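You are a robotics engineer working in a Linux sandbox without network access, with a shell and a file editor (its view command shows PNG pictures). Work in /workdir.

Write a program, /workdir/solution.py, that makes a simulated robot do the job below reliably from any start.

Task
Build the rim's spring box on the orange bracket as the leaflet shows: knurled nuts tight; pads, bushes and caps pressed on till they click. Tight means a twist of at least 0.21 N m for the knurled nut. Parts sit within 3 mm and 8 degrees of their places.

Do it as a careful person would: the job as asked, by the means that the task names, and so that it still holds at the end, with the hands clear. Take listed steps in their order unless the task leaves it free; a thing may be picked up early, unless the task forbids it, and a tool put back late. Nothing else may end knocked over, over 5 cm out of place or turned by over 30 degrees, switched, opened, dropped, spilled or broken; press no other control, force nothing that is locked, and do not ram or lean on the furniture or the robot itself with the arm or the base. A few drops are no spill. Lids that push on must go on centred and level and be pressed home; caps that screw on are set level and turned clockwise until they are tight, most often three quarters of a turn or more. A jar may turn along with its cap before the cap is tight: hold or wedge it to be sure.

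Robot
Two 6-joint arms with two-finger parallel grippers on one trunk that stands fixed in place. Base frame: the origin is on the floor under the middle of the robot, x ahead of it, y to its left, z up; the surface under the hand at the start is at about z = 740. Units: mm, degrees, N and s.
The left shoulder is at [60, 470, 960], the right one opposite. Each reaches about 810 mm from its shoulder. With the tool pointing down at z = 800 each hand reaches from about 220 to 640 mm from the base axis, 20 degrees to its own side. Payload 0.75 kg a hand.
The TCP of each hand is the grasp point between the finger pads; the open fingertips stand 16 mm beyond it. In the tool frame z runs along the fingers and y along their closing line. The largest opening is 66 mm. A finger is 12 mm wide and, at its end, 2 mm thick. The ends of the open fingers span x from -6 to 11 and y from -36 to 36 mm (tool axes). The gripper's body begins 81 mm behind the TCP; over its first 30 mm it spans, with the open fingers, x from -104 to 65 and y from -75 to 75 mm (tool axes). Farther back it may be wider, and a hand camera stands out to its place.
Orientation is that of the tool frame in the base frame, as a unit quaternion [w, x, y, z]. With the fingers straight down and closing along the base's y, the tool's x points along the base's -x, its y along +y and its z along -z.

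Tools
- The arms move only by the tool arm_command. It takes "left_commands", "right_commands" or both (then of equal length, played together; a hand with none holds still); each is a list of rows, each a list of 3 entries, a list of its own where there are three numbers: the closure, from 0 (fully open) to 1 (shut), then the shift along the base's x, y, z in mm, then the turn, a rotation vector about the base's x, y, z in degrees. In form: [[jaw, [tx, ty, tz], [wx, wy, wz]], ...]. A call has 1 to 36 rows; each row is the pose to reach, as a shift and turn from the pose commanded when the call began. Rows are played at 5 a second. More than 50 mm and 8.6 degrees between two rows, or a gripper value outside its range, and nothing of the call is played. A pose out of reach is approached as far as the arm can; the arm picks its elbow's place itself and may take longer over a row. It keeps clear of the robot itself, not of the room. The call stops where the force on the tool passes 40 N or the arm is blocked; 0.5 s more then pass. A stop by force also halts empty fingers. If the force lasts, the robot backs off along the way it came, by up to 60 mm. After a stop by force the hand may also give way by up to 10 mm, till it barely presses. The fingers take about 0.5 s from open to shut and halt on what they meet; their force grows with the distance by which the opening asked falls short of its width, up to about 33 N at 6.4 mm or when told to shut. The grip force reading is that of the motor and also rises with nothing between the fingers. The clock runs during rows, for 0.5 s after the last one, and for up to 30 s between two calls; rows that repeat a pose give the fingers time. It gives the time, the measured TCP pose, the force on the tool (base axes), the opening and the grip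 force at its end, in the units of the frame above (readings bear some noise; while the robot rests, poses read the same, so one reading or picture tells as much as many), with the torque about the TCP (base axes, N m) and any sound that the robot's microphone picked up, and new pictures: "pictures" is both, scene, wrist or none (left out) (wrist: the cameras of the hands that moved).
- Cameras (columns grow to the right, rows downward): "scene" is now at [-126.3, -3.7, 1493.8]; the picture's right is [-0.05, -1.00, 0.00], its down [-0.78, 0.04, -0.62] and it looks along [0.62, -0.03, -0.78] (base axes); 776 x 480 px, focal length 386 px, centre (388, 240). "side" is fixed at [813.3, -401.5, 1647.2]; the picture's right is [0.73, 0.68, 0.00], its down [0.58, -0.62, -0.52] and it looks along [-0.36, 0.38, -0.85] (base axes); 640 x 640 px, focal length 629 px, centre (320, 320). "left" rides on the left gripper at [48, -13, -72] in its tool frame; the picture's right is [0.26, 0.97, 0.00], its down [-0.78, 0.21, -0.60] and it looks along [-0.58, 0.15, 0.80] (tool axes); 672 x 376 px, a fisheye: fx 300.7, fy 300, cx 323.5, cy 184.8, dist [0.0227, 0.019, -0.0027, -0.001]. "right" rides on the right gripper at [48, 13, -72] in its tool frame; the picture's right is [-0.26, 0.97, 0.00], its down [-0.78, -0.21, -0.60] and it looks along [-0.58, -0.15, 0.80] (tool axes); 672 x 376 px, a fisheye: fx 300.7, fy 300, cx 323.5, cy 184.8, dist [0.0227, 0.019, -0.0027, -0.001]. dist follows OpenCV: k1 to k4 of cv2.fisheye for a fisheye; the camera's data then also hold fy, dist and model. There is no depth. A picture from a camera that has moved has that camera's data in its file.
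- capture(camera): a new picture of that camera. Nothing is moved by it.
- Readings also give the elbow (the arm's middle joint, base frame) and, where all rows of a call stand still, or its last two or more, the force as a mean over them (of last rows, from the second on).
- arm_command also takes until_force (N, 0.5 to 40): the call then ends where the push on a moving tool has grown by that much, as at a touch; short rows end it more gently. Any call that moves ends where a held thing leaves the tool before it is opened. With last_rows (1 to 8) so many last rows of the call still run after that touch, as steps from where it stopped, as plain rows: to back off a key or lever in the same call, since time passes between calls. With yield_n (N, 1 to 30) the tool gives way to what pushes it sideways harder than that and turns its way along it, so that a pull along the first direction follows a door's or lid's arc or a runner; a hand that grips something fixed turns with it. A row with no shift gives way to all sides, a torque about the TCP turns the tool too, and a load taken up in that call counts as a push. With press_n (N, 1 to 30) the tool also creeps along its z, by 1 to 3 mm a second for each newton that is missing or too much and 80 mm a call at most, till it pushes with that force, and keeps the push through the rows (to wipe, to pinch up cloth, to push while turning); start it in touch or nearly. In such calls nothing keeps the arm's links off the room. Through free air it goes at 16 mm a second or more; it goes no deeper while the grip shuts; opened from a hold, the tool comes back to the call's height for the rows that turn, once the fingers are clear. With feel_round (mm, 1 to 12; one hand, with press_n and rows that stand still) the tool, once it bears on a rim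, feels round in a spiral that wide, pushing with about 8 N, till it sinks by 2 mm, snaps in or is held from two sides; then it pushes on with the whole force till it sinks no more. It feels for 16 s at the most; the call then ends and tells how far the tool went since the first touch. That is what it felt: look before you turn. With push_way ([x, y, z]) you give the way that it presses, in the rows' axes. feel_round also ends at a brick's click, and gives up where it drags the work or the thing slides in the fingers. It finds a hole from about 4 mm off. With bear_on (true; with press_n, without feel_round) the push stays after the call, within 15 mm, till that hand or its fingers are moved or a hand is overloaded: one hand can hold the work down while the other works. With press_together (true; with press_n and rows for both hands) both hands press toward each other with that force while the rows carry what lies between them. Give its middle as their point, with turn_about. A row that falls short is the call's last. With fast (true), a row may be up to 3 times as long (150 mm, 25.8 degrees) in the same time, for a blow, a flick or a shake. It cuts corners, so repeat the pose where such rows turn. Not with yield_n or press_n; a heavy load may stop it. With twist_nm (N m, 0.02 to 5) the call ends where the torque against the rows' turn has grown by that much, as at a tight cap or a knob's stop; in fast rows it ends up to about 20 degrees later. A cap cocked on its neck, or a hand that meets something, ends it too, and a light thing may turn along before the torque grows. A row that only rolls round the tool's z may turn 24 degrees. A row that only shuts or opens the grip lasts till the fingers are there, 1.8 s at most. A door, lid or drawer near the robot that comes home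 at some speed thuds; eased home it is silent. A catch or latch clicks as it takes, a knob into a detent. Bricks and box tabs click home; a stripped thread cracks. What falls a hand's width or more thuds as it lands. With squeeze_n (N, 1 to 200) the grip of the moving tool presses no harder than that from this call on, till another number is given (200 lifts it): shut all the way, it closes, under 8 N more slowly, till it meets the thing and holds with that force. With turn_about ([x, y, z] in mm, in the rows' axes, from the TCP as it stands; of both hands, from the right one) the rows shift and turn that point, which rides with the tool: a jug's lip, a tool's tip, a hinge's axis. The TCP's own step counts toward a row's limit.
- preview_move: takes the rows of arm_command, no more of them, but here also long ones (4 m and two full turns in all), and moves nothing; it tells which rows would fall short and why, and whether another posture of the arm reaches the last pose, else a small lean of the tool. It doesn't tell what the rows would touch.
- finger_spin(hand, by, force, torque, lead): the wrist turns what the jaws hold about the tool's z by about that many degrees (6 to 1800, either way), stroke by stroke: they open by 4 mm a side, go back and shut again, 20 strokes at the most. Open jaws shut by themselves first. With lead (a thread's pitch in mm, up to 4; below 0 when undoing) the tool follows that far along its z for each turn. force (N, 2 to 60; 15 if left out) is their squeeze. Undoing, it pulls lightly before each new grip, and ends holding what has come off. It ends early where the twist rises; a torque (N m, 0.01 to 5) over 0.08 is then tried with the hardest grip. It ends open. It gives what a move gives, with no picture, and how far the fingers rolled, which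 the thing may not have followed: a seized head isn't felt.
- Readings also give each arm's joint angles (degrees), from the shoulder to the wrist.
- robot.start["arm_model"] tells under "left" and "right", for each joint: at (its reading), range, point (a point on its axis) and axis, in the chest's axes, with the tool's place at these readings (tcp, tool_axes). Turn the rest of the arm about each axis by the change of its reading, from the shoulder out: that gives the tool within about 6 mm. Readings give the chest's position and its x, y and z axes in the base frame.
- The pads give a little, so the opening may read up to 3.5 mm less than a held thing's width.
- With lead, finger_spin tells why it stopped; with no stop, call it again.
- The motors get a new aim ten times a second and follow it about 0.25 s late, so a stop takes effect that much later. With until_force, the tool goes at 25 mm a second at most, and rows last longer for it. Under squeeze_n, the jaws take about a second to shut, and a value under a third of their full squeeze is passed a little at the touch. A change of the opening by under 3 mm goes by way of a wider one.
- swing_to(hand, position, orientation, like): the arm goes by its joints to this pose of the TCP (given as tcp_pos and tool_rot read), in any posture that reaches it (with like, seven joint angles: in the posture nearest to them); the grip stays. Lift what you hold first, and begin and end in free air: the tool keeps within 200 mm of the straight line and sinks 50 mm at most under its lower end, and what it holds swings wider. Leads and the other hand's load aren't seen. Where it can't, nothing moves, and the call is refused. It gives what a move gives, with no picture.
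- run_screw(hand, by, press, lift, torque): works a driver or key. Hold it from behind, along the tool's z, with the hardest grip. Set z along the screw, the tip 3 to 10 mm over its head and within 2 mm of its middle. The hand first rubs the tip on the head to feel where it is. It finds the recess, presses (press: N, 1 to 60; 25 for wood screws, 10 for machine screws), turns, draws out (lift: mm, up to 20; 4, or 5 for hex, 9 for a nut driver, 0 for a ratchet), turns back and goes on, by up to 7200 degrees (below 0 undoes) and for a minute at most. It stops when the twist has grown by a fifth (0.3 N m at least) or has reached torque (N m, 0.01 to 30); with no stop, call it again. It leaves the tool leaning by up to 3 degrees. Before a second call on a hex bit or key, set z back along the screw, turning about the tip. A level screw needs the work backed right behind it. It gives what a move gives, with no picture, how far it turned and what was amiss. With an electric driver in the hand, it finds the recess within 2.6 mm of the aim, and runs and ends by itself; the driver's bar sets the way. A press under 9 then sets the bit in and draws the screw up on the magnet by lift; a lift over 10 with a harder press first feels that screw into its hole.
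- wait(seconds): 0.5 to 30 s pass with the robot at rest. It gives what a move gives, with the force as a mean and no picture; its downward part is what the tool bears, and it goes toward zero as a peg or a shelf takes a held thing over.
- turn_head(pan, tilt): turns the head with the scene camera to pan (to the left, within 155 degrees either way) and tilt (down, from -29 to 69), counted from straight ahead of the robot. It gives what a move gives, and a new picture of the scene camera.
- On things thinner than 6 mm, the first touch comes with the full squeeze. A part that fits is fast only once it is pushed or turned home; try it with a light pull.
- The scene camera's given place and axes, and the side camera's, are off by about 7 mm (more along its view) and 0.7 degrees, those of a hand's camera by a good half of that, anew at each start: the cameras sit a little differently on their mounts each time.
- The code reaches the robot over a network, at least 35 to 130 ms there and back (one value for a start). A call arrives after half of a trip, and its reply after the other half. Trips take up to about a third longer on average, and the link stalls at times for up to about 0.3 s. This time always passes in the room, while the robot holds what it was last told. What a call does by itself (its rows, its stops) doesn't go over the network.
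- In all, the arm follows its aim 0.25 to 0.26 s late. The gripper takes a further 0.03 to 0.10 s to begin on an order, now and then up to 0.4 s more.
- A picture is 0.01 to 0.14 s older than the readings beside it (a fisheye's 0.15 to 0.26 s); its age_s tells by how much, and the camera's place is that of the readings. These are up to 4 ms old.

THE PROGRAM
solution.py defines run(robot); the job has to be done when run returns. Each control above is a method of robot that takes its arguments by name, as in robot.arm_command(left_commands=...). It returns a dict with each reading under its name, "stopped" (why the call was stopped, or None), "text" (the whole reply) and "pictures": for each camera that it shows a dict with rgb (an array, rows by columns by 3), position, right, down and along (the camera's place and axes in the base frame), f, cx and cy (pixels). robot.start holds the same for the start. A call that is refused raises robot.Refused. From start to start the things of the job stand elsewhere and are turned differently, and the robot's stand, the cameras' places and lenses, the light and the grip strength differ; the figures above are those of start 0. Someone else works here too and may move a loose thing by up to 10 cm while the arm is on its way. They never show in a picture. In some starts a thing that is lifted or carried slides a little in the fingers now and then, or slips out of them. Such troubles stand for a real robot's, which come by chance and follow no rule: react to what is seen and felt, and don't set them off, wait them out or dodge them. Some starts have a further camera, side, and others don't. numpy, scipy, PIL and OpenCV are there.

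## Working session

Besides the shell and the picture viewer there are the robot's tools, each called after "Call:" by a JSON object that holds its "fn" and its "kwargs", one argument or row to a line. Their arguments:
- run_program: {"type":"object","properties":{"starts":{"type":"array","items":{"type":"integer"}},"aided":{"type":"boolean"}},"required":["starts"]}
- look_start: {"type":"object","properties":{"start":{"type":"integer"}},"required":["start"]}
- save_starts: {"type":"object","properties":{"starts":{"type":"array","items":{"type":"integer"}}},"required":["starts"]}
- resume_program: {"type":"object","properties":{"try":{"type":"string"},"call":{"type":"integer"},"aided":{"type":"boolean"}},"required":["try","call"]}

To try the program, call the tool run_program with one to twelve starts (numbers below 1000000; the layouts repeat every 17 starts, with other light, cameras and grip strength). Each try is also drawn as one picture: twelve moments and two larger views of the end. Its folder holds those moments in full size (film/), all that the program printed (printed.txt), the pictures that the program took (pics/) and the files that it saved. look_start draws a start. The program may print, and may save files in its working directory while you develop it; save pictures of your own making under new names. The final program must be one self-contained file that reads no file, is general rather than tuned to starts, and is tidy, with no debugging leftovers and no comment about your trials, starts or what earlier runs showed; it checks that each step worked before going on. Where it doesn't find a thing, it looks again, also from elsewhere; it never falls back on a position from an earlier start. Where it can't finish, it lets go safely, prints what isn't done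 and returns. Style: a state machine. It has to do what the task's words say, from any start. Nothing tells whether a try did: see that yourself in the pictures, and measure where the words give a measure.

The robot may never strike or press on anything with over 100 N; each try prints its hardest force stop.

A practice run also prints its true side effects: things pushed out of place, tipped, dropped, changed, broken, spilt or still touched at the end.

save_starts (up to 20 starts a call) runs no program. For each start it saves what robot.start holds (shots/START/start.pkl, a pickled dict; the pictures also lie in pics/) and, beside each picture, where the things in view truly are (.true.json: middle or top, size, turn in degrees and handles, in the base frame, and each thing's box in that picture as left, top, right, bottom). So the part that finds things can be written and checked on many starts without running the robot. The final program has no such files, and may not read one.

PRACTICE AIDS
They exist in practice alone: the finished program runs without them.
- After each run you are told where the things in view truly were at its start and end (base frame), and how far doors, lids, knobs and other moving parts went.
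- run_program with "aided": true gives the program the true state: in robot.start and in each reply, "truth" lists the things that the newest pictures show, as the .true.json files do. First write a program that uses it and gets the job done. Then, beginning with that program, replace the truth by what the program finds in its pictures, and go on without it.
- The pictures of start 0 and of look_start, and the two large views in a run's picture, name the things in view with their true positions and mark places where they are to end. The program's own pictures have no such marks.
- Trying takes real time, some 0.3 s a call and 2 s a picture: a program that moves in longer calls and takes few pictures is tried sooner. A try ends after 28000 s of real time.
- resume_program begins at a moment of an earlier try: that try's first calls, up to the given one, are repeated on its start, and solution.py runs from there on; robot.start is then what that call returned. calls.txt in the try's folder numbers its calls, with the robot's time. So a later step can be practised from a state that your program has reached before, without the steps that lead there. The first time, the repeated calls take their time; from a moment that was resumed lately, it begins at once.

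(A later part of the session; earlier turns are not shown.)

```bash
cd /workdir; cat src/c_kit.py src/e_world.py
```

```text
from b_vision import *  #dev

# ----------------------------------------------------------------------------
# The robot's shape
# ----------------------------------------------------------------------------

TABLE_Z = 740.0
SHOULDERS = {'left': np.array([60.0, 470.0, 960.0]), 'right': np.array([60.0, -470.0, 960.0])}
ARM_LENGTH = 606.0
HAND_LENGTH = 199.7
FULL_OPENING = 66.0
TIP = np.array([4.3, 0.0, 16.0])
TIP_ON_AXIS = np.array([0.0, 0.0, 16.0])
TIP_CORNER = np.array([-0.7, 0.0, 16.0])
ROOM = [box('table', (170, 1200), (-900, 900), (TABLE_Z - 50, TABLE_Z)),
        box('table', (-200, 192), (-700, 700), (TABLE_Z, TABLE_Z + 84))]
HAND_BULK = box('finger', (-120, 90), (-100, 100), (-300, 40))


def finger_corners(gap):
    """Corners of each finger's wedge and of its root, in the tool's frame."""
    wedge = ([(x, out, 16) for x in (-0.7, 9.3) for out in (0, 1.7)]
             + [(x, out, -32) for x in (-18, 18.8) for out in (0, 18)])
    root = [(x, out, z) for x in (-20, 20) for out, z in ((0, -32), (26, -32), (38, -44), (38, -70), (0, -70))]
    return [np.array([(x, side * (gap / 2 + 0.1 + 0.1 * (16 - z) + out), z) for x, out, z in piece])
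            for piece in (wedge, root) for side in (1, -1)]


def fingers(gap):
    """The two wedges, then the two roots."""
    return [Hull('finger', corners) for corners in finger_corners(gap)]


@lru_cache
def gripper_points(side, gap):
    """Points all over the gripper, to check what it would touch."""
    def lattice(*spans):
        axes = [np.linspace(a, b, 2 + int((b - a) / 9)) for a, b in spans]
        return np.stack(np.meshgrid(*axes), -1).reshape(-1, 3)

    lens = -14 if side == 'left' else 14
    points = [lattice((-30, 30), (-75, 75), (-81, -81)), lattice((-104, -30), (-23, 23), (-81, -81)),
              lattice((38, 66), (lens - 13, lens + 13), (-80, -67))]
    for corners in finger_corners(gap):
        first, second = np.triu_indices(len(corners), 1)
        points += [corners] + [corners[first] * t + corners[second] * (1 - t) for t in (0.25, 0.5, 0.75)]
    return np.vstack(points)


def pointing(roll, lean=0.0):
    """Tool axes: fingers down, leaning the way that the camera looks, then turned about the vertical."""
    return rot(z=roll) @ rot(y=180 - lean)


def tool_at(place, R, point=TIP):
    """The tool's pose that has one of its points, by default the middle of the fingertips, at a place."""
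    return frame(np.asarray(place, float) - R @ point, R)


def stretch(side, T):
    """Distance from the shoulder to the wrist."""
    return length(T[:3, 3] - HAND_LENGTH * T[:3, 2] - SHOULDERS[side])


def outward(side, point):
    """Heading from the shoulder to a point."""
    away = np.asarray(point)[:2] - SHOULDERS[side][:2]
    return np.degrees(np.arctan2(away[1], away[0]))


# ----------------------------------------------------------------------------
# The kit's shapes. Each thing's frame has x away from the robot, y to the left and z up,
# with its origin under its middle; the rocker shares the bracket's x and y.
# ----------------------------------------------------------------------------

STUD_TOP = 108.0
STUDS = [(22.0, 28.0), (22.0, -28.0)]
PEGS = [(58.0, 30.0), (58.0, -30.0)]
CORNER_HOLES = [(45.0, 74.0), (45.0, -74.0)]
HINGE = np.array([-50.0, 0.0, 31.6])
ROCKER_SEAT = 20.0
CUP_RIM = 5.5
FIN = np.array([-14.7, 0.0, 12.0])
TO_LEFT, TO_RIGHT = rot(x=-90), rot(x=90)
LABEL = box('white', (-63.5, -37), (-89, -57), (0, 4))


def bracket_solids():
    solids = [box('orange', (-78, 78), (-92, 92), (0, 4)), box('orange', (-53.2, -47.2), (-50, 50), (4, 20))]
    for side, way in ((1, TO_LEFT), (-1, TO_RIGHT)):
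        solids += [box('orange', (-70, -30.2), (50 * side, 54 * side), (4, 47.2)),
                   Hole('orange', 5.7, 54, frame(HINGE, way)), Hole('orange', 5.7, -50, frame(HINGE, way))]
    solids += [Hole('orange', 7.1, 4, frame((x, y, 0))) for x, y in CORNER_HOLES]
    solids += [Round('steel', 4.8, 6, STUD_TOP - 0.8, frame((x, y, 0))) for x, y in STUDS]
    return solids + [Round('steel', 3.4, 4, 11.6, frame((x, y, 0))) for x, y in PEGS]


def rocker_solids():
    axis = HINGE - ROCKER_SEAT * UP
    return ([box('orange', (-59.5, 70), (-48, 48), (0, 4)), box('orange', (-16.7, -12.7), (-30, 30), (4, 28)),
             Round('orange', 9, -48, 48, frame(axis, TO_LEFT))]
            + [Hole('orange', 6, 48, frame(axis, way)) for way in (TO_LEFT, TO_RIGHT)]
            + [Hole('orange', 5.8, 4, frame((x, y, 0))) for x, y in STUDS])


SITE_SHAPES = {
    'bracket': bracket_solids(),
    'rocker': [],
    'table': [],
    'right tray': [box('wood', (-76.7, 76.7), (-104, 104), (0, 12)), box('wood', (-5, 4), (2, 99), (12, 20))],
    'left tray': [box('wood', (-51.7, 51.7), (-104, 104), (0, 12))],
    'rack': [box('wood', (-20, 20), (-86, 146), (0, 12)), box('wood', (-12, 12), (113, 127), (12, 24.5))]
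            + [box('wood', (-13, 13), (y - 4, y + 4), (12, 27)) for y in (-29.5, 40.3)],
}


class Kind:
    """A sort of part: its shape, its places on a tray, and the ways to hold it.

    Round parts lie along their own z. A hold is the tool's pose in the part's frame, and comes
    with a cost; width is what the fingers close on. A twin looks the same from both ends, and
    face is what shows of a part that sits on a stud.
    """

    def __init__(self, solids, width, holds, tray, slots, twin=False, face=None):
        self.solids, self.width, self.holds = solids, width, holds
        self.tray, self.slots, self.twin, self.face = tray, slots, twin, face or solids
        self.paint = solids[0].paint
        self.is_round = isinstance(solids[0], Round)
        self.turns = np.array([frame(R=rot(z=turn)) for turn in range(0, 360 if self.is_round else 1, 6)])
        corners = corners_of(solids)
        self.radius, self.height = np.linalg.norm(corners[:, :2], axis=1).max(), corners[:, 2].max()

    def rests(self, step):
        """The ways that it can come to rest over the origin of a level face: standing, then lying."""
        long, flat = self.height > 6 * self.radius, self.height < self.radius / 2
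        standing = [frame(), frame(self.height * UP, rot(x=180))][:0 if long else 1 if self.twin else 2]
        lying = frame((0, 0, self.radius - 2 * long), rot(y=90 + 1.8 * long)) @ frame(-self.height / 2 * UP)
        turns = range(90, 270 if self.twin else 450, step)
        return standing + [frame(R=rot(z=turn)) @ lying for turn in turns if not flat]

    def tumbling_holds(self):
        """Holds round its middle from every side, 15 degrees apart."""
        return [tool_at(self.height / 2 * UP, pointing(0, lean), TIP - 3.5 * UP) for lean in range(0, 360, 15)]


def from_above(height, cost=0.0):
    """Holds of a standing part, with the fingertips so high over its lower end."""
    return [(tool_at((0, 0, height), pointing(0, lean)), cost + 0.1 * lean) for lean in range(0, 41, 5)]


def upright(x, ys, z=12.0):
    return [frame((x, y, z)) for y in ys]


def chamfered(paint, radius, height, drop):
    """A cylinder whose top edge is cut off."""
    return [Round(paint, radius, 0, height - drop), Round(paint, radius - 2, height - 0.1, height)]


def bore(paint, radius):
    """The mouth of a hole in a part's lower end."""
    return Hole(paint, radius, 0, frame(R=rot(x=180)))


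FIN_HOLDS = [(tool_at(FIN, rot(y=-cant) @ pointing(-90), TIP_ON_AXIS), 1.8 * cant)
             for cant in range(0, 31, 2)]
PIN_SHANK_HOLDS = [(tool_at((5, 0, 60), rot(y=90 - lean)), 0.1 * lean) for lean in (0, 10, 20)]
CAP_END_HOLDS = [(tool_at((0, -1, 8.5), rot(x=90 + askew)), 0.6 * abs(askew))
                 for askew in (0, 6, -6, 12, -12, 18, -18, 24, -24)]
CAP_SIDE_HOLDS = [(tool_at((-4, 0, 11), rot(y=-90 - 28)), 0)]

KINDS = {
    'bush': Kind([Round('white', 6.8, 0, 4), Round('white', 12, 4, 14, bevel=1.0),
                  Hole('white', 4.8, 14), bore('white', 4.8)],
                 24, from_above(8), 'left tray', upright(-26, (-75, -25))),
    'pad': Kind(chamfered('black', 11, 16, 3) + [bore('black', 3.8)],
                22, from_above(8), 'left tray', upright(-26, (25, 75))),
    'rocker': Kind(rocker_solids(), 4, FIN_HOLDS, 'rocker', [frame()]),
    'pin': Kind([Round('steel', 9, 0, 10.5, bevel=0.8), Round('steel', 5, 10.5, 135.5, bevel=1.2)],
                10, PIN_SHANK_HOLDS, 'rack', [frame((0, -68, 30), TO_LEFT)]),
    'pin cap': Kind(chamfered('blue', 9, 17, 2) + [bore('blue', 5.4)],
                    18, CAP_SIDE_HOLDS, 'rack', [frame((0, 111.5, 30), TO_LEFT)]),
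    'cup': Kind([Round('black', 16, 0, 9.7, mouth=14), Hole('black', 14.2, 9.7),
                 Hole('black', 6, 2.5), bore('black', 6)],
                32, from_above(3), 'left tray', upright(26, (-25, 25))),
    'spring': Kind([Round('black', 12.4, 0, 41.5)],
                   25, from_above(20), 'right tray', upright(53.3, (75, 25)), twin=True),
    'keeper': Kind([Round('brass', 8, 0, 5), Round('brass', 13.5, 5, 13, bevel=2.0),
                    Hole('brass', 5.3, 13), bore('brass', 5.3)],
                   28, from_above(5), 'right tray', upright(53.3, (-25, -75)),
                   face=[Round('olive', 13.8, 11, 13, bevel=1.0), Hole('olive', 5.3, 13)]),
    'washer': Kind([Round('steel', 11.8, 0, 2), Hole('steel', 5.3, 2)],
                   24, from_above(-2.5) + from_above(0.5, 45)[:4], 'right tray', upright(-0.5, (75, 25), 20.0), twin=True),
    'nut': Kind([Round('steel', 13.8, 0, 12, bevel=0.6), Hole('steel', 5.2, 12), bore('steel', 5.2)],
                28, from_above(4), 'right tray', upright(-0.5, (-25, -75)), twin=True,
                face=[Round('steel', 13.6, 10.5, 12), Hole('steel', 5.2, 12)]),
    'thread cap': Kind(chamfered('red', 8, 15, 2) + [bore('red', 5.0)],
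                       16, from_above(5), 'right tray', upright(-52.3, (25, -25))),
}
from d_arm import *  #dev

# ----------------------------------------------------------------------------
# Where things are
# ----------------------------------------------------------------------------

class Part:
    """A small part: the site that it lies on or is fitted to, and its pose there."""

    def __init__(self, name, site, pose):
        self.name, self.kind, self.site, self.pose = name, KINDS[name], site, pose
        self.fitted = self.strayed = False


def top_view(picture, paint, height, cell):
    """Likeness to a paint on a level grid over the table, from -0.5 to 0.5 and 0 where unseen; and the grid."""
    xs, ys = np.arange(252, 860, cell), np.arange(-540, 541, cell)
    grid = np.stack(np.meshgrid(xs, ys, [TABLE_Z + height], indexing='ij'), -1)[:, :, 0]
    pixels = picture.project(carry(inv(picture.told), grid))
    return (sample(picture.likeness(paint), pixels) - 0.5) * np.float32(picture.shows(pixels)), grid


def find_slab(picture, slab, taken):
    """Best place for a site's base plate in the head's picture, away from the plates already taken."""
    cell, border = 4, 14
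    low, high = slab.corners.min(0), slab.corners.max(0)
    view, grid = top_view(picture, slab.paint, high[2], cell)
    for other in taken:
        flat = carry(inv(other.pose), grid) * [1, 1, 0] + UP
        view[other.distance(flat) < 8] = -0.5
    span = np.arange(-42, 43) * cell
    patch = np.stack(np.meshgrid(span, span, [1.0], indexing='ij'), -1)[:, :, 0]
    best = (-np.inf, None)
    for angle in range(-60, 61, 3):
        local = patch @ rot(z=angle)
        outside = np.maximum(low - local, local - high)[..., :2].max(-1)
        inner, ring = outside < 0, (outside > 2) & (outside < border)
        score = cv2.filter2D(view, -1, np.float32(inner / inner.sum() - ring / ring.sum()),
                             borderType=cv2.BORDER_CONSTANT)
        peak = np.unravel_index(np.argmax(score), score.shape)
        if score[peak] > best[0]:
            best = (score[peak], frame((*grid[peak][:2], TABLE_Z), rot(z=angle)))
    return best


class World:
    """The sites (bracket, rocker, trays, rack) as the head sees them, and the parts on them."""

    def __init__(self, link):
        self.link = link
        self.gains = grey_gains(link.latest['pictures']['scene']['rgb'])
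        self.places = {'table': frame(TABLE_Z * UP)}
        self.parts = [Part(name, kind.tray, slot) for name, kind in KINDS.items() for slot in kind.slots]

    def solids(self, site, without=None):
        solids = list(SITE_SHAPES[site])
        for part in self.parts:
            if part.site == site and part is not without:
                solids += placed(part.kind.solids, part.pose)
        return solids

    def part(self, name):
        """The next part of some name that is to be fitted, or else the last one that was."""
        return min((part for part in self.parts if part.name == name), key=lambda part: part.fitted)

    def seen_from(self, site, other):
        return inv(self.places[site]) @ self.places[other]

    def on_table(self, site, pose, part):
        """The middle of a part that has some pose at a site, in the table's frame."""
        return carry(self.seen_from('table', site) @ pose, part.kind.height / 2 * UP)

    def scene(self, views, without=None):
        """All known solids, in a frame in which views gives each site's pose."""
        solids = [solid for site, view in views.items() for solid in placed(self.solids(site, without), view)]
        return solids + placed(ROOM, views['table'] @ inv(self.places['table']))

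    def around(self, site, without=None):
        """All known solids in one site's frame."""
        return self.scene({other: self.seen_from(site, other) for other in self.places}, without)

    def head_picture(self, pan, tilt):
        self.link.call('turn_head', pan=pan, tilt=tilt)
        return Picture(self.link.call('capture', camera='scene')['pictures']['scene'], self.gains)

    def survey(self, picture):
        """Find the sites in a picture of the head's; gives those that are missing."""
        taken, missing, platform = [], [], placed(ROOM[1:], inv(picture.told) @ frame((20, 0, 0)))
        for site in SITE_SHAPES:
            shape = self.solids(site)
            if not shape or site == 'table':
                continue
            score, place = find_slab(picture, shape[0], taken)
            if score < 0.3:
                missing.append(site)
                continue
            fit = Fit(picture, shape, inv(picture.told) @ place, (6, 6, 0, 0, 0, 4), platform, (4, 3, 2), step=4.0)
            self.places[site] = picture.told @ fit.pose
            taken += placed(shape[:1], self.places[site])
            log('survey', site, self.places[site][:2, 3], round(heading(self.places[site]), 1), round(score, 2), round(fit.share, 2))  #dev
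        keep('survey', picture, [(self.solids(s), inv(picture.told) @ p) for s, p in self.places.items() if self.solids(s)])  #dev
        return missing

    def bearing(self, hand, site):
        if site not in hand.bearings:
            hand.bearings[site] = Bearing(shifted(self.places[site], hand.offset), hand.skew)
        return hand.bearings[site]

    def expect(self, hand, site):
        """A site's pose in the frame of a hand's camera, by the readings."""
        return hand.mount @ inv(self.bearing(hand, site).local(hand.pose))

    def sight(self, hand, site, picture, doubt=3.0):
        """Fit a site to a hand's picture and learn from it; gives the site's pose in the camera's frame.

        doubt is how far (mm) the site may be from where the hand expects it.
        """
        bearing, read = self.bearing(hand, site), hand.pose
        solids = self.solids(site)
        hiders = hand.in_view()
        expected = self.expect(hand, site)
        if site == 'table':
            return expected
        for doubt in sorted({doubt, max(doubt, 8.0), max(doubt, 30.0)}):
            steps = np.linspace(-doubt, doubt, 2 * int(np.ceil(doubt / 2.5)) + 1)
            turns = (0,) if doubt < 10 else (-9, -6, -3, 0, 3, 6, 9)
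            moves = [frame((x, y, 0), rot(z=a)) for a in turns for x in steps for y in steps]
            start = expected if doubt < 5 else best_guess(picture, solids, expected, moves, hiders, step=6.0)[0]
            fit = Fit(picture, solids, expected, doubt * np.array([0.5, 0.5, 0.3, 0.1, 0.1, 0.2]), hiders,
                      reaches=(8, 5, 3, 3) if doubt < 10 else (16, 12, 8, 5, 3, 3), start=start)
            if fit.share > (0.65 if doubt < 5 else 0.5) and fit.count > min(4 * doubt, 50):
                break
        else:
            log('sight failed', site, fit.share, fit.count, keep('lost ' + site, picture, [(solids, fit.pose, hiders)], expected=expected))  #dev
            return None
        log('  sight', site, untwist(inv(expected) @ fit.pose), 'share', round(fit.share, 2), fit.count, keep(site, picture, [(solids, fit.pose, hiders)], read=read, mount=hand.mount, gap=hand.gap))  #dev
        fresh = not bearing.known
        bearing.learn(read, inv(fit.pose) @ hand.mount)
        hand.skew = bearing.skew
        hand.offset = np.where([fresh, fresh, True], (bearing.place - self.places[site])[:3, 3], hand.offset)
        hand.bearings.pop('table', None)
        return fit.pose

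    def floors(self, site):
        """Points all over the faces on which a part can come to rest at a site."""
        faces = [((200, -520), (720, 520, 0))] * (site == 'table')
        faces += [(low, high) for low, high in map(bounds_of, self.solids(site)) if (high - low)[:2].prod() > 8000]
        floors = [np.stack(np.meshgrid(np.arange(low[0], high[0], 5), np.arange(low[1], high[1], 5), high[2]), -1).reshape(-1, 3)
                  for low, high in faces]
        return [points[LABEL.distance(points) > 9] if site == 'bracket' else points for points in floors]

    def leads(self, picture, views, scene, kind):
        """Where a picture shows a patch that may be a part of some kind: (score, site, point), best first.

        views holds each site's pose in the camera's frame, and scene all the solids known to be there.
        """
        inner = 0.65 * min(kind.radius, max(kind.height / 2, 0.7 * kind.radius), 6 if kind.height > 100 else 20)
        outer = min(np.hypot(kind.radius, kind.height / 2), 2 * kind.radius) + 3
        ring = np.array([rot(z=turn)[:2, 0] for turn in range(0, 360, 30)])
        found = []
        for site, view in views.items():
            for feet in self.floors(site):
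                middle = carry(view, feet + min(kind.radius, kind.height / 2) * UP)
                shown = picture.shows(picture.project(middle), 8) & (middle[:, 2] > 0)
                feet, middle = feet[shown], middle[shown]
                if len(feet):
                    distance = np.linalg.norm(middle, axis=1)
                    spokes = ring * (picture.focal[0] / distance)[:, None, None]
                    inside, outside = (picture.project(middle)[:, None] + radius * spokes for radius in (inner, outer))
                    contrast = np.linalg.norm(sample(picture.rgb, inside) - sample(picture.rgb, outside), axis=2)
                    score = np.percentile(contrast / (contrast + 25), 30, axis=1) * sample(picture.likeness(kind.paint), inside).mean(1)
                    best = np.flatnonzero(score > 0.15)
                    free = first_hit(scene, np.zeros(3), unit(middle[best]))[0] > distance[best]
                    free &= clearance(scene, middle[best, None]) > min(kind.height / 2 - 0.5, 4)
                    found += [(score[k], site, feet[k], middle[k]) for k in best[free]]
        leads = []
        for lead in sorted(found, key=lambda lead: -lead[0]):
            if len(leads) < 4 and all(length(lead[3] - other[3]) > 25 for other in leads):
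                leads.append(lead)
        return [lead[:3] for lead in leads]


def grid(*halves, steps=(1.5, 1.5, 1.5, 3.0, 3.0, 3.0)):
    """Moves that cover so much to each side along and about x, y and z."""
    spans = [np.linspace(-half, half, 2 * int(np.ceil(half / step)) + 1) for half, step in zip(halves, steps)]
    return [twist(v) for v in np.stack(np.meshgrid(*spans), -1).reshape(-1, 6)]


def find_part(picture, solids, pivot, guess, hiders, doubt, slack):
    """Fit a part's solids to a picture; gives its pose in the camera's frame, and the fit.

    pivot is a frame on the part; doubt (how far to search) and slack go by its axes.
    """
    solids = placed(solids, inv(pivot))
    step = 1.0 if len(solids) < 5 else 2.0
    start, _ = best_guess(picture, solids, guess @ pivot, grid(*doubt), hiders, step=1.5 * step, gap=2.5)
    fit = Fit(picture, solids, guess @ pivot, slack, hiders, reaches=(6, 4, 3, 3), step=step, start=start)
    log('  part', untwist(inv(guess @ pivot) @ fit.pose), 'share', round(fit.share, 2), 'cover', round(fit.cover, 2), fit.count, keep('part', picture, [(solids, fit.pose, hiders)], guess=guess, pivot=pivot))  #dev
    return fit.pose @ inv(pivot), fit


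def identify(picture, kind, foot, scene):
    """How a part lies best near a point of a level face (a frame in the camera's); gives a score and its pose."""
    sight_line = np.linspace(0, 1, 30)[:, None] * foot[:3, 3]
    hiders = [solid for solid in scene if clearance([solid], sight_line) < 25 + kind.height / 2]
    long = kind.height > 100
    along = max(kind.height / 2 - kind.radius, 0) + 7.5
    tries = []
    for rest in kind.rests(5 if long else 15):
        lying = abs(rest[2, 2]) < 0.5
        level = frame(R=rot(z=np.degrees(np.arctan2(rest[1, 2], rest[0, 2])) * lying))
        solids = placed(kind.solids, inv(level) @ rest)
        moves = [frame((x, y, 0)) for x in np.linspace(-along, along, 15 if along > 9 else 7) for y in np.linspace(-7.5, 7.5, 7)]
        pose, score = best_guess(picture, solids, foot @ level, moves, hiders, step=2.5, gap=2.0)
        tries.append((score + (not lying), solids, pose, inv(level) @ rest))
    results = []
    for _, solids, pose, rest in sorted(tries, key=lambda one: -one[0])[:8]:
        fit = Fit(picture, solids, pose, (4, 4, 1.5, 0.3, 0.3, 8), hiders, reaches=(5, 4, 3, 3), step=1.0)
        proof = evidence(picture, solids, fit.pose, hiders) / (2 * np.pi * kind.radius + 2 * kind.height)
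        results.append((fit.share * min(fit.cover + 0.4, 1) * min(fit.count / 30, 1) + 0.3 * proof, fit.pose @ rest))
    return max(results, key=lambda result: result[0])
```

```bash
cd /workdir; cat L S; ls runs | tail -15; grep -n "==== \(NEXT\|SURVEY\|BRING\)" runs/047_start31/printed.txt | tail -12
```

```text
#!/bin/bash
# L run [from-pattern] [grep -v pattern]
f=$(ls -d /workdir/runs/$1*|head -1)/log.txt
sed -n "/${2:-.}/,\$p" $f | sed 's/ spread \[[^]]*\]//; s/  */ /g; s/\[ /[/g; s/ \]/]/g; s/^\[[0-9.]* #\([0-9]*\)\]/\1/' | grep -Ev "${3:-NOTHING}|^ *File|^ *~|^ *\^" | cut -c1-${W:-150}
#!/bin/bash
# S run : one-line summary of each start
for d in $(ls -d /workdir/runs/$1*|sort -V); do echo "$(basename $d) steps=$(grep -E 'CKPT [0-9]+ ' $d/log.txt|tail -1|awk '{print $(NF-2)}') $(grep -E 'TROUBLE|Error|DOUBTS' $d/log.txt | sed 's/^\[ *\([0-9]*\)[.0-9]* #\([0-9]*\)\]/#\2/; s/TROUBLE //; s/; the commanded.*//; s/stopped: stopped in row//' | cut -c1-${W:-95} | head -${N:-6} | tr '\n' '|')"; done
046_start14
046_start2
046_start4
047_start18
047_start19
047_start20
047_start21
047_start22
047_start23
047_start24
047_start25
047_start27
047_start28
047_start30
047_start31
```

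```bash
cd /workdir; W=190 ./L 047_start31 "CKPT 17 " "  part |play|    settle" | head -70
```

```text
940 CKPT 17 call 940
940 ==== SURVEY thread cap
944 survey bracket [295.2 -44.] -6.9 0.5 0.85
944 survey right tray [430.4 -245.] 2.3 0.83 0.88
944 survey left tray [444.9 285.6] -0.7 0.89 0.79
944 survey rack [648. -262.9] 9.2 0.74 0.97
944 ==== NEXT thread cap
944 CKPT 17 call 944
944 ==== BRING thread cap
944 drag right [0. 0. 0.]
946 sight bracket [1.9 4. -0.5 -0.5 0.3 -0.8] share 0.82 384 v382_bracket
948 sight bracket [-0.1 0.2 0. 0.2 -0.1 -0.1] share 0.83 317 v383_bracket
949 settle [2.1 2.8 -0.1] 3.5 -0.1 tilt 0.7
950 settle [1.2 -2.3 -0.2] 2.6 -0.2 tilt 0.6
951 settle [1.1 -2. 0.2] 2.3 0.2 tilt 0.7
952 settle [1.2 -0.8 0.6] 1.4 0.6 tilt 1.1
953 gap 4.2
954 sight bracket [0.4 -0.3 0.2 -0.1 -0.2 -0.] share 0.88 160 v384_bracket
956 sight bracket [0.8 -0.2 0.9 -0. 0.1 -0.9] share 0.91 155 v385_bracket
956 lag [322.5 -32.5] [-0.3 5.2 0.1 0. 0. 2.3] sag [0.1 0.1 -0.2 -0. -0.2 -0.6]
958 sight bracket [0.5 -0.1 0.8 0.2 0. -0.7] share 0.9 156 v386_bracket
958 lag [330.9 -20.1] [2.1 4.8 -0.1 0. 0. 0.2] sag [0.1 0.3 -0.6 -0.1 -0.3 -0.8]
960 sight bracket [0.3 -0.5 0.2 -0. 0.1 -0.6] share 0.9 156 v387_bracket
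960 lag [330.9 -20.1] [0. 1.3 0. 0. 0. -0.5] sag [0.2 0.3 -0.6 -0.1 -0.4 -0.4]
963 ==== SURVEY thread cap
966 survey bracket [311.8 -14.4] 0.3 0.57 0.82
966 survey right tray [430.4 -245.1] 2.3 0.84 0.87
966 survey left tray [445. 285.6] -0.7 0.89 0.78
966 survey rack [648. -263.] 9.2 0.75 0.98
966 ==== NEXT thread cap
966 CKPT 17 call 966
966 ==== FETCH thread cap
968 sight right tray [3.6 -2.9 -1.4 0.3 0.3 -0.1] share 0.84 289 v389_right_tray
968 hold thread cap tool [1.3 -4.9 30.] 20.0
970 sight right tray [-1.3 -0.8 0.3 0.2 -0.9 0.1] share 0.95 312 v390_right_tray
970 part [-0.2 -0.1 -0. 0. -0. 0.] share 0.8 cover 0.86 66 v391_part
972 sight right tray [0. -0.5 -0.1 -0.1 -0.1 -0.1] share 0.94 332 v392_right_tray
972 part [0. 0.1 -0. 0. 0. 0.] share 0.83 cover 0.85 71 v393_part
973 settle [3.3 1.7 0.1] 3.7 0.1 tilt 0.5
974 settle [1. 0.4 -0.1] 1.0 -0.1 tilt 0.5
975 gap 15.0 32.4
975 off [0.6 0.1 -0.]
976 sight right tray [0.3 -0.7 -0.4 -0.2 0. -0.2] share 0.93 229 v394_right_tray
976 off [0.5 -0.6 0.4]
976 part [-0.5 -0.1 -0.2 0. 0. -0.] share 0.93 cover 0.9 70 v395_part
976 in hand thread cap [-0.5 -0.1 -0.2 0. 0. -0.] 0.93
977 ==== FIT thread cap
977 place [2.4 -4.7 54.] 19.0
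979 sight bracket [-1.7 0.1 0.5 -0.4 -0.4 1.2] share 0.81 376 v396_bracket
979 part [0.1 -0.1 -0.5 0. 0.1 -0.] share 0.91 cover 0.98 69 v397_part
979 in hand thread cap [0.1 -0.1 -0.4 0. 0.1 -0.] 0.91
979 settle [-10.2 -10.5 29.9] 18.3 27.8 tilt 1.7
980 settle [-4.2 -12.2 -14.5] 11.0 -16.0 tilt 3.1
981 settle [-6.2 -8.4 -11.5] 8.9 -12.7 tilt 1.9
982 settle [-5. -8.7 -12.] 8.4 -13.2 tilt 2.4
983 settle [-6.1 -8.1 -10.3] 8.8 -11.5 tilt 2.2
984 settle [-4.7 -6.7 -9.4] 6.9 -10.4 tilt 2.0
985 settle [-3.2 -5.7 -7.] 5.5 -7.8 tilt 1.2
986 settle [-3.4 -7.8 -8.9] 7.3 -9.9 tilt 1.8
987 settle [-4.9 -6.9 -9.1] 7.2 -10.1 tilt 1.4
989 sight bracket [0.5 0. 0.2 0. 0.2 -0.1] share 0.68 293 v398_bracket
989 part [0.1 -0. -0. 0. 0. -0.] share 0.91 cover 1.0 69 v399_part
989 in hand thread cap [0.1 0. -0. 0. 0. -0.] 0.91
989 line up 7.6 -3.1 [-0.2 1.8 0.2]
989 settle [-6. -7.2 -8.9] 7.4 -10.6 tilt 1.8
990 settle [-5.8 -8.1 -5.8] 8.6 -7.7 tilt 2.0
991 settle [-3.2 -7.8 -8.7] 6.6 -10.2 tilt 1.7
992 settle [-4.3 -5.8 -5.9] 5.9 -7.3 tilt 1.6
993 settle [-4.9 -6.1 -9.] 5.9 -10.3 tilt 1.4
994 settle [-3.7 -8.3 -8.8] 7.1 -10.5 tilt 1.9
```

```bash
cd /workdir; W=210 ./L 047_start31 "CKPT 17 " "  part " | sed -n '28,75p'
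```

```text
955 play 6 cmd [56.6 33.9 88.1 3.5 59. 58.4] q [57.5 34.3 94. 3.8 54. 58.1] sag [-0.9 -1.5 -5. -0.1 5.2 1.6] 455 [-8.4, -12.5, 4.3]
956 sight bracket [0.8 -0.2 0.9 -0. 0.1 -0.9] share 0.91 155 v385_bracket
956 lag [322.5 -32.5] [-0.3 5.2 0.1 0. 0. 2.3] sag [0.1 0.1 -0.2 -0. -0.2 -0.6]
957 play 6 cmd [56.7 36.3 83.5 3.3 61. 56.5] q [57.4 36.4 89.9 3.6 55.9 55.8] sag [-0.9 -1.5 -5.2 -0.1 5. 1.] 469 [-8.6, -13.1, 6.0]
958 sight bracket [0.5 -0.1 0.8 0.2 0. -0.7] share 0.9 156 v386_bracket
958 lag [330.9 -20.1] [2.1 4.8 -0.1 0. 0. 0.2] sag [0.1 0.3 -0.6 -0.1 -0.3 -0.8]
959 play 4 cmd [56.8 36.5 83. 3.3 60.4 56.5] q [57.3 36.9 89.1 3.7 56. 55.1] sag [-0.8 -1.3 -5.6 -0.2 4.9 0.8] 472 [-7.8, -13.2, 5.9]
960 sight bracket [0.3 -0.5 0.2 -0. 0.1 -0.6] share 0.9 156 v387_bracket
960 lag [330.9 -20.1] [0. 1.3 0. 0. 0. -0.5] sag [0.2 0.3 -0.6 -0.1 -0.4 -0.4]
961 play 3 cmd [56.4 35.3 84.1 3.6 61.2 56.7] q [57.3 36.9 89. 3.7 56. 55.3] sag [-0.9 -1.5 -5. -0.1 5.2 1.6] 472 [2.4, 3.9, -3.7]
962 play 3 cmd [56.4 35.3 84.1 3.6 61.2 56.7] q [57.3 36.9 89. 3.7 56. 55.3] sag [-0.9 -1.5 -5. -0.1 5.2 1.6] 472 [-0.6, -0.6, 0.4]
963 play 7 cmd [56.4 31.2 82.7 3.3 65.5 57.4] q [57.3 32.6 89. 3.5 59.6 55.6] sag [-0.9 -1.5 -5. -0.1 5.2 1.6] 472 [0.8, 0.9, -4.1]
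963 ==== SURVEY thread cap
964 play 17 cmd [18.4 -0.1 93.7 -0.2 84.7 20.9] q [18.2 -1. 101. 0.3 80. 18.5] sag [-0.9 -0.5 -5.8 -0. 5.7 1.7] 429 [1.2, 0.3, -3.0]
966 survey bracket [311.8 -14.4] 0.3 0.57 0.82
966 survey right tray [430.4 -245.1] 2.3 0.84 0.87
966 survey left tray [445. 285.6] -0.7 0.89 0.78
966 survey rack [648. -263.] 9.2 0.75 0.98
966 ==== NEXT thread cap
966 CKPT 17 call 966
966 ==== FETCH thread cap
967 play 13 cmd [36. 21. 96.1 -0.5 63.5 2.4] q [36.2 20.4 102.1 0.1 58.1 0.2] sag [0.3 1.8 -6.8 -0.3 4.4 2.6] 425 [1.3, 0.7, 2.2]
968 sight right tray [3.6 -2.9 -1.4 0.3 0.3 -0.1] share 0.84 289 v389_right_tray
968 hold thread cap tool [1.3 -4.9 30.] 20.0
969 play 11 cmd [33.7 24.3 101. 2.1 51.6 3.7] q [34.1 25.1 105.6 2.4 46.3 1.4] sag [-0.3 -0.4 -6.4 -0.4 5.6 2.3] 412 [0.9, 0.7, 2.8]
970 sight right tray [-1.3 -0.8 0.3 0.2 -0.9 0.1] share 0.95 312 v390_right_tray
970 part [-0.2 -0.1 -0. 0. -0. 0.] share 0.8 cover 0.86 66 v391_part
971 play 6 cmd [34.1 24.8 103.9 1.2 47.3 4.3] q [34. 25.5 108.4 2.4 42.4 1.1] sag [-0.3 -1.7 -5.1 -0.5 5.5 2.4] 401 [1.7, 0.7, 1.8]
972 sight right tray [0. -0.5 -0.1 -0.1 -0.1 -0.1] share 0.94 332 v392_right_tray
972 part [0. 0.1 -0. 0. 0. 0.] share 0.83 cover 0.85 71 v393_part
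973 play 8 cmd [34.4 28.4 102.8 0.7 43.5 5.] q [34.4 29.4 107.7 1.5 38.5 2.] sag [-0. -1.6 -5.1 -1. 5.1 3.] 403 [-3.0, -3.6, 2.5]
973 settle [3.3 1.7 0.1] 3.7 0.1 tilt 0.5
974 play 3 cmd [34.4 27.5 103.1 1.1 44.9 5.1] q [34.4 29.4 107.7 1.7 39.3 2.2] sag [-0.1 -1.8 -4.6 -0.7 5.2 2.9] 404 [1.8, 0.4, -2.8]
974 settle [1. 0.4 -0.1] 1.0 -0.1 tilt 0.5
975 play 5 cmd [34.4 27.5 103.1 1.1 44.9 5.1] q [34.4 29.4 107.7 1.7 39.5 2.4] sag [-0.1 -1.8 -4.6 -0.8 5.3 2.9] 404 [0.5, 1.1, 0.4]
975 gap 15.0 32.4
975 off [0.6 0.1 -0.]
976 sight right tray [0.3 -0.7 -0.4 -0.2 0. -0.2] share 0.93 229 v394_right_tray
976 off [0.5 -0.6 0.4]
976 part [-0.5 -0.1 -0.2 0. 0. -0.] share 0.93 cover 0.9 70 v395_part
976 in hand thread cap [-0.5 -0.1 -0.2 0. 0. -0.] 0.93
977 play 9 cmd [34.4 22.6 102. 0.6 49.5 5.6] q [34.4 24.6 107.3 1.4 44.3 2.7] sag [-0.1 -1.8 -4.6 -0.8 5.3 2.9] 405 [-0.1, 0.1, -4.3]
977 ==== FIT thread cap
977 place [2.4 -4.7 54.] 19.0
978 play 20 cmd [57.2 43.1 46.7 1.7 85.9 6.5] q [57.8 40. 58.2 2. 78.1 4.8] sag [-0.1 -1. -4.8 -0.6 4.9 2.8] 556 [-5.9, -8.0, -1.0]
979 sight bracket [-1.7 0.1 0.5 -0.4 -0.4 1.2] share 0.81 376 v396_bracket
979 part [0.1 -0.1 -0.5 0. 0.1 -0.] share 0.91 cover 0.98 69 v397_part
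979 in hand thread cap [0.1 -0.1 -0.4 0. 0.1 -0.] 0.91
```

```bash
cd /workdir; W=210 ./L 047_start31 "CKPT 17 " "  part " | sed -n '74,130p'
```

```text
979 part [0.1 -0.1 -0.5 0. 0.1 -0.] share 0.91 cover 0.98 69 v397_part
979 in hand thread cap [0.1 -0.1 -0.4 0. 0.1 -0.] 0.91
979 settle [-10.2 -10.5 29.9] 18.3 27.8 tilt 1.7
980 play 10 cmd [56.9 47.4 47.4 0.9 82.9 4.9] q [57.4 45. 57.5 1.5 76.4 2.8] sag [-0.8 2. -7.8 -0.5 7.5 1.8] 557 [-4.3, -7.6, 0.0]
980 settle [-4.2 -12.2 -14.5] 11.0 -16.0 tilt 3.1
981 play 12 cmd [57.2 47.1 48.2 1.4 82.3 5.1] q [57.7 44.2 58.4 1.8 75. 3.2] sag [-0.6 1.6 -8. -0.4 6.9 2.1] 555 [1.4, 2.0, 3.7]
981 settle [-6.2 -8.4 -11.5] 8.9 -12.7 tilt 1.9
982 play 12 cmd [57.2 47.2 48.2 1.2 82.7 5.1] q [57.8 44.9 57.3 1.3 76. 3.2] sag [-0.6 1.8 -8. -0.6 7.4 2.] 557 [0.2, -0.4, 9.4]
982 settle [-5. -8.7 -12.] 8.4 -13.2 tilt 2.4
983 play 12 cmd [57.1 47. 48.2 1.4 82.4 5.1] q [57.7 44.5 57.6 1.8 75.8 3.1] sag [-0.6 1.5 -8. -0.4 7.1 2.] 557 [1.3, 2.1, 1.8]
983 settle [-6.1 -8.1 -10.3] 8.8 -11.5 tilt 2.2
984 play 11 cmd [57. 47. 48.2 1.3 82.3 5.1] q [57.7 44.9 56.8 1.7 76.2 3.1] sag [-0.6 1.5 -8. -0.5 6.9 2.] 559 [1.5, 0.9, 2.1]
984 settle [-4.7 -6.7 -9.4] 6.9 -10.4 tilt 2.0
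985 play 11 cmd [57. 46.7 48.2 1.3 81.8 5.1] q [57.6 44.3 57.4 1.8 75.3 3.2] sag [-0.6 1.3 -8. -0.6 6.5 2.1] 557 [1.7, 0.9, 3.0]
985 settle [-3.2 -5.7 -7.] 5.5 -7.8 tilt 1.2
986 play 11 cmd [57.2 46.8 48.2 1.1 82.1 5.1] q [57.7 44.5 57.4 1.3 75.7 3.2] sag [-0.6 1.4 -8. -0.7 6.7 2.] 557 [1.8, 1.3, 2.2]
986 settle [-3.4 -7.8 -8.9] 7.3 -9.9 tilt 1.8
987 play 11 cmd [57.2 46.8 48.2 1.4 82. 5.] q [57.7 44.1 58.1 1.7 74.9 3.2] sag [-0.6 1.4 -8. -0.5 6.6 2.] 556 [0.4, -0.5, 2.0]
987 settle [-4.9 -6.9 -9.1] 7.2 -10.1 tilt 1.4
988 play 11 cmd [57.2 47.1 48.2 1.3 82.4 5.] q [57.7 44.7 57.5 1.7 75.5 3.] sag [-0.6 1.6 -8. -0.5 7.1 1.9] 557 [-2.3, -3.3, 4.9]
989 sight bracket [0.5 0. 0.2 0. 0.2 -0.1] share 0.68 293 v398_bracket
989 part [0.1 -0. -0. 0. 0. -0.] share 0.91 cover 1.0 69 v399_part
989 in hand thread cap [0.1 0. -0. 0. 0. -0.] 0.91
989 line up 7.6 -3.1 [-0.2 1.8 0.2]
989 settle [-6. -7.2 -8.9] 7.4 -10.6 tilt 1.8
990 play 11 cmd [56.9 45.3 48.1 1.4 82.4 5.] q [57.6 44.6 57.2 1.9 76.1 3.2] sag [-0.6 1.4 -8. -0.6 7.2 2.] 558 [5.9, 10.0, -0.6]
990 settle [-5.8 -8.1 -5.8] 8.6 -7.7 tilt 2.0
991 play 11 cmd [56.8 45.5 48.1 1.4 81.9 4.9] q [57.5 44.8 57.4 1.6 75.3 3.1] sag [-0.6 1.6 -8. -0.6 6.7 1.9] 557 [5.2, 9.6, -0.1]
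991 settle [-3.2 -7.8 -8.7] 6.6 -10.2 tilt 1.7
992 play 11 cmd [57. 45.6 48.1 1.6 81.9 4.8] q [57.5 44.8 56.8 2. 75.8 2.8] sag [-0.6 1.7 -8. -0.5 6.8 1.8] 559 [5.3, 8.2, 0.4]
992 settle [-4.3 -5.8 -5.9] 5.9 -7.3 tilt 1.6
993 play 10 cmd [57.1 45.6 48.1 1.5 81.6 5.] q [57.6 44.7 57.7 1.9 74.9 3.2] sag [-0.6 1.7 -8. -0.6 6.5 2.] 557 [5.8, 9.0, 2.1]
993 settle [-4.9 -6.1 -9.] 5.9 -10.3 tilt 1.4
994 play 11 cmd [56.9 45.7 48.1 1.4 82. 4.8] q [57.5 44.9 57.3 1.6 75.6 2.8] sag [-0.6 1.8 -8. -0.6 6.8 1.9] 558 [5.9, 9.0, 1.5]
994 settle [-3.7 -8.3 -8.8] 7.1 -10.5 tilt 1.9
995 play 11 cmd [57.1 45.7 48.1 1.6 81.8 5.] q [57.6 44.9 57.2 1.8 75.6 3.] sag [-0.5 1.8 -8. -0.5 6.7 2.1] 558 [6.6, 9.5, 0.2]
995 settle [-5.1 -6.8 -8.6] 6.6 -10.2 tilt 1.8
996 play 11 cmd [56.9 45.7 48.1 1.5 81.7 5.1] q [57.5 44.8 57.4 1.7 75. 3.2] sag [-0.6 1.8 -8. -0.5 6.6 2.1] 557 [5.5, 9.1, 2.0]
996 settle [-3.4 -6.2 -8.9] 5.1 -10.1 tilt 1.3
997 play 11 cmd [56.9 45.8 48.1 1.6 82. 5.] q [57.5 45. 56.9 1.9 76.1 3.3] sag [-0.6 1.9 -8. -0.4 6.9 2.] 558 [6.5, 10.2, 1.6]
997 settle [-4.7 -7.8 -8.6] 7.2 -10.3 tilt 2.2
998 play 11 cmd [57.1 45.6 48.1 1.6 81.5 4.8] q [57.5 44.6 57.7 2. 74.7 2.6] sag [-0.6 1.7 -8. -0.5 6.4 1.9] 557 [5.5, 8.9, 1.6]
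999 sight bracket [0.2 -0.2 0. -0.1 0. -0.] share 0.69 287 v400_bracket
999 part [-0. -0. -0. 0. -0. -0.] share 0.91 cover 1.0 70 v401_part
999 in hand thread cap [-0. -0. -0. 0. -0. -0.] 0.91
999 line up 5.1 -3.0 [0.1 1.1 0.3]
999 settle [-4. -5.7 -8.7] 5.1 -10.0 tilt 1.1
1000 play 11 cmd [57.1 45.9 47.9 1.4 82.2 5.1] q [57.6 44.6 57.7 1.6 75.5 3.3] sag [-0.5 1.9 -8. -0.6 6.9 2.2] 557 [5.5, 9.1, 1.3]
1000 settle [-5.6 -8. -8.7] 7.9 -10.5 tilt 1.8
1001 play 11 cmd [56.8 46.1 47.9 1.6 82.3 4.9] q [57.5 45. 57.1 1.9 75.9 3.] sag [-0.6 2.1 -8. -0.5 7. 2.] 558 [4.4, 7.3, 1.7]
1001 settle [-5.5 -7.7 -9.2] 7.4 -10.9 tilt 2.0
1002 play 11 cmd [56.8 46. 47.9 1.5 82.1 4.9] q [57.5 44.8 57.5 1.9 75.5 2.9] sag [-0.6 2. -8. -0.5 6.7 2.] 557 [5.5, 9.0, 1.4]
1002 settle [-5.2 -7.7 -9.2] 7.2 -10.9 tilt 1.8
1003 play 11 cmd [56.8 46.2 47.9 1.4 82.1 5.] q [57.6 45. 57.1 1.7 75.8 3.2] sag [-0.6 2.2 -8. -0.6 6.8 2.1] 558 [6.4, 9.0, 2.0]
1003 settle [-4.9 -7.3 -9.2] 6.8 -10.8 tilt 1.9
1004 play 11 cmd [56.8 46.1 47.9 1.5 82. 4.9] q [57.5 44.8 57.6 1.8 75.2 3.2] sag [-0.6 2.1 -8. -0.5 6.7 2.] 557 [6.0, 8.7, 2.2]
1004 settle [-4.6 -7.2 -9.5] 6.5 -11.0 tilt 1.6
```

```bash
cd /workdir; W=210 ./L 047_start30 "CKPT 17 " "  part " | grep -A22 "FIT thread" | head -30;  W=210 ./L 047_start31 "CKPT 16 " "  part " | grep -B2 -A22 "FIT nut" | head -30; grep -h "play" runs/047_start31/log.txt | awk '{print $0}' | sed -n '1~40p' | sed 's/.*sag//' | head -40
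```

```text
1011 ==== FIT thread cap
1011 place [-0. -0. 66.] 18.0
1012 play 17 cmd [62. 40.1 60.5 -2.3 78.3 3.6] q [61.8 39.1 64.2 -1.6 76.1 1.5] sag [0.8 -0.3 -2.2 -0.7 1.9 2.9] 542 [-4.0, -5.7, 0.9]
1013 sight bracket [-1.4 -0.9 -0.4 -0.4 -0.6 -0.4] share 0.81 312 v417_bracket
1013 part [-0.1 -0.1 0.1 -0. -0.3 0.] share 0.92 cover 0.97 69 v418_part
1013 in hand thread cap [-0.1 -0.1 0.1 -0. -0.3 0.] 0.92
1013 settle [-7.3 -4.4 10.8] 10.1 9.4 tilt 1.2
1014 play 9 cmd [61.7 41.8 59.5 -3.6 76.9 4.3] q [61.4 40.6 63. -2.8 74.5 1.8] sag [0.1 0.1 -4.2 -0.8 2.4 2.2] 545 [0.8, 1.0, 1.7]
1014 settle [3.9 0.9 2.9] 3.7 3.3 tilt 0.7
1015 play 3 cmd [61.8 40.8 59. -2.4 77.9 4.] q [61.4 40.8 62.4 -2.1 75.7 1.4] sag [0.3 0.2 -4. -0.7 2.6 2.4] 547 [-1.4, -1.9, -1.3]
1015 settle [1.1 0.1 4.4] 1.0 4.4 tilt 0.5
1016 sight bracket [-0. -0.5 -0.1 -0. 0. 0.2] share 0.78 291 v419_bracket
1016 part [0.1 -0. 0. -0. 0. 0.] share 0.88 cover 0.98 67 v420_part
1016 in hand thread cap [0.1 -0. 0. -0. 0. 0.] 0.88
1016 line up 0.9 14.5 [0.5 0.1 -0.]
1016 settle [1.4 0.7 7.4] 0.9 7.5 tilt 0.5
1017 play 7 cmd [62.1 42. 60.3 -3.4 76.2 4.4] q [61.6 40.9 63.4 -2.6 74.2 1.8] sag [0.3 0.2 -4. -0.6 2.3 2.4] 544 [0.7, -0.3, 1.2]
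1017 settle [2. 0.8 1.1] 2.0 1.4 tilt 0.3
1018 play 3 cmd [62. 41.1 59.6 -2.7 77.1 4.2] q [61.5 41. 62.8 -2.2 75.2 1.5] sag [0.4 0.1 -3.7 -0.6 2.3 2.5] 546 [-1.2, -2.3, -1.5]
1018 settle [0.2 0.6 2.7] 0.2 2.8 tilt 0.5
1019 sight bracket [-0.8 -0.1 -0.1 -0. 0.1 0.] share 0.78 287 v421_bracket
1019 part [0. -0. 0. -0. 0. 0.] share 0.87 cover 0.98 66 v422_part
1019 in hand thread cap [0. -0. 0. -0. 0. 0.] 0.87
--
1038 ==== FIT thread cap
1038 place [0. -0. 66.] 18.0
1039 play 17 cmd [59.6 29.6 78.7 -3.1 70.8 2.6] q [59. 28.9 81.3 -2.4 69.1 -0.2] sag [0.7 -0.4 -1.8 -1. 1.7 3.2] 496 [-0.5, 0.6, 2.0]
1040 sight bracket [0.4 -0.8 0.1 -0.3 -0.1 0.3] share 0.85 323 v431_bracket
1040 part [0. -0. -0.2 -0. 0.2 -0.] share 0.89 cover 0.98 66 v432_part
1040 in hand thread cap [-0. -0. -0.1 -0. 0.2 -0.] 0.89
830 in hand nut [0. 0.1 0.2 -0. 0.1 -0.] 0.86
831 play 9 cmd [19.5 26.3 96.8 1.5 56.1 1.8] q [19.3 28. 101.8 1.6 51.4 0.4] sag [0.2 -1.2 -4.6 -0.2 4.7 1.6] 426 [0.3, 0.5, -5.1]
831 ==== FIT nut
831 place [0. -0.1 54.] 1.0
832 play 17 cmd [53.5 32.7 70.2 2.6 78.6 1.6] q [54.3 31.8 76.5 2.8 74.1 1.] sag [0.2 -0.7 -4.5 0.1 4.4 1.3] 510 [-2.6, -3.8, 0.1]
833 sight bracket [-2.7 -0.7 0.6 0.1 -0.1 -0.1] share 0.84 310 v365_bracket
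833 part [-0.3 -0.1 0.2 -0. 2.7 0.] share 0.81 cover 0.65 78 v366_part
833 in hand nut [-0.8 -0.1 0.4 -0. 2.7 0.] 0.81
833 settle [-12.3 -2.5 11.2] 14.0 9.3 tilt 4.2
834 play 9 cmd [52.6 32.2 73.3 2.1 71.9 1.2] q [53.4 31.2 79.1 2.1 67.5 0.6] sag [-0.8 -0. -6.8 -0.4 4.8 0.7] 503 [0.5, 1.9, 1.9]
834 settle [3.2 1. 3.6] 2.8 4.0 tilt 0.5
835 play 3 cmd [52.6 31.2 72.7 2.6 73. 1.2] q [53.3 31.2 79.1 2.7 67.9 0.1] sag [-0.7 0. -6.5 -0.2 4.7 0.7] 502 [2.6, 3.8, -1.5]
835 settle [0.7 0.6 3.6] 0.3 3.7 tilt 0.5
836 sight bracket [1. -0.1 -0.3 -0.1 -0.1 -0.1] share 0.8 305 v367_bracket
836 part [-0.1 -0. 0. -0. 0. 0.] share 0.65 cover 0.59 63 v368_part
836 part [-3.5 -0. -0.1 0. -0. 0.] share 0.24 cover 0.85 23 v369_part
836 in hand nut [-0.1 -0. 0. -0. 0. 0.] 0.65
836 line up 0.4 13.7 [0.6 -0. 0.3]
837 play 5 cmd [52.6 34.2 72.7 2.4 72.7 0.9] q [53.3 33.5 78.8 2.7 68.2 0.] sag [-0.7 0. -6.5 -0.3 4.8 0.9] 503 [-4.8, -6.1, -0.7]
837 dip [-1. 0.3 10.9] [-4.8, -6.1, -0.7]
837 ==== FIX nut
838 play 6 cmd [52.9 32.1 75.9 1.6 67.9 1.6] q [53.7 33. 81.1 1.8 64.6 1.] sag [-0.7 0. -6.5 -0.3 4.8 0.9] 497 [1.0, 2.0, 0.8]
838 feed 0.0 [0. 0.2 4.1] [-0.3 0.4 0.] [1.0, 2.0, 0.8]
839 play 3 cmd [52.9 32.6 75.3 1.6 68.6 1.7] q [53.7 33. 81.2 1.9 64.5 0.9] sag [-0.7 0. -6.5 -0.3 4.8 0.9] 496 [2.2, 2.9, 0.2]
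840 play 3 cmd [52.9 32.6 75.3 1.6 68.6 1.7] q [53.7 32.9 81.4 1.6 63.9 1.4] sag [-0.7 0. -6.5 -0.3 4.8 0.9] 496 [-0.2, -0.7, -1.6]
 [0. 0. 0. 0. 0. 0.] 395 [4.5, -2.0, 1.3]
 [ 0.1 -0.3  0.  -0.7 -0.6  0. ] 433 [0.6, 0.4, -1.1]
 [ 0.3  0.2 -2.2 -0.4  1.   0.4] 579 [5.4, -7.6, -1.0]
 [-0.  -2.6  2.   0.1 -3.3 -0.6] 585 [9.5, -11.7, -2.1]
 [-0.4 -2.   2.  -1.2 -2.9  0.1] 554 [12.5, -2.9, -0.8]
 [ 0.4 -0.3  0.1 -1.5 -1.7  1.3] 418 [-1.5, -4.4, 1.0]
 [ 0.5 -0.1 -0.4  0.1 -1.7 -0. ] 380 [-3.7, -7.0, 1.4]
 [ 0.5 -0.6 -1.4 -1.7  0.6  1. ] 494 [0.5, -0.1, 2.6]
 [ 0.3  0.5 -3.4 -1.3  2.5  0.2] 565 [0.8, -1.9, 1.6]
 [ 0.4 -0.9 -0.6 -1.  -0.2  0.4] 548 [-0.5, -1.8, -0.1]
 [ 0.3 -0.4 -0.3 -1.  -0.5  0.6] 472 [-3.0, -0.9, 2.4]
 [ 0.4 -0.7 -0.5 -0.9 -0.4  0.2] 542 [0.1, 1.1, 1.7]
 [-0.9 -1.6 -2.8  1.9  0.5 -2. ] 468 [-4.1, -2.3, 2.3]
 [-0.7  0.9 -7.2 -0.3  4.3 -0. ] 567 [1.4, 1.9, 5.3]
 [-0.7  0.6 -6.5 -0.2  4.1 -0.1] 549 [-1.4, -4.8, -0.2]
 [-0.7 -0.6 -5.3 -0.1  4.2  0.7] 492 [1.0, 1.4, -0.6]
 [-0.1 -1.8 -4.6 -0.7  5.2  2.9] 404 [1.8, 0.4, -2.8]
 [-0.6  1.8 -8.  -0.4  6.6  1.9] 556 [5.5, 6.1, 1.8]
 [-0.6  1.8 -8.  -0.5  6.7  2.3] 558 [5.7, 8.5, 0.3]
 [-0.4  0.6 -8.  -0.6  6.5  2.3] 562 [-2.2, -2.1, 1.5]
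 [-0.2 -1.5 -5.1 -0.7  5.4  2.3] 284 [-0.8, 1.0, 2.6]
 [-0.6  2.4 -8.  -0.6  7.3  1.9] 566 [5.0, 8.5, 0.3]
 [-0.6  2.4 -8.  -0.6  7.2  2. ] 563 [-2.1, -0.7, 15.3]
 [-0.6  0.  -7.2 -0.4  5.3  1.9] 514 [1.0, 0.9, 1.7]
 [-0.5 -3.  -4.  -0.1  5.   1.9] 262 [-0.7, 0.9, 2.0]
```

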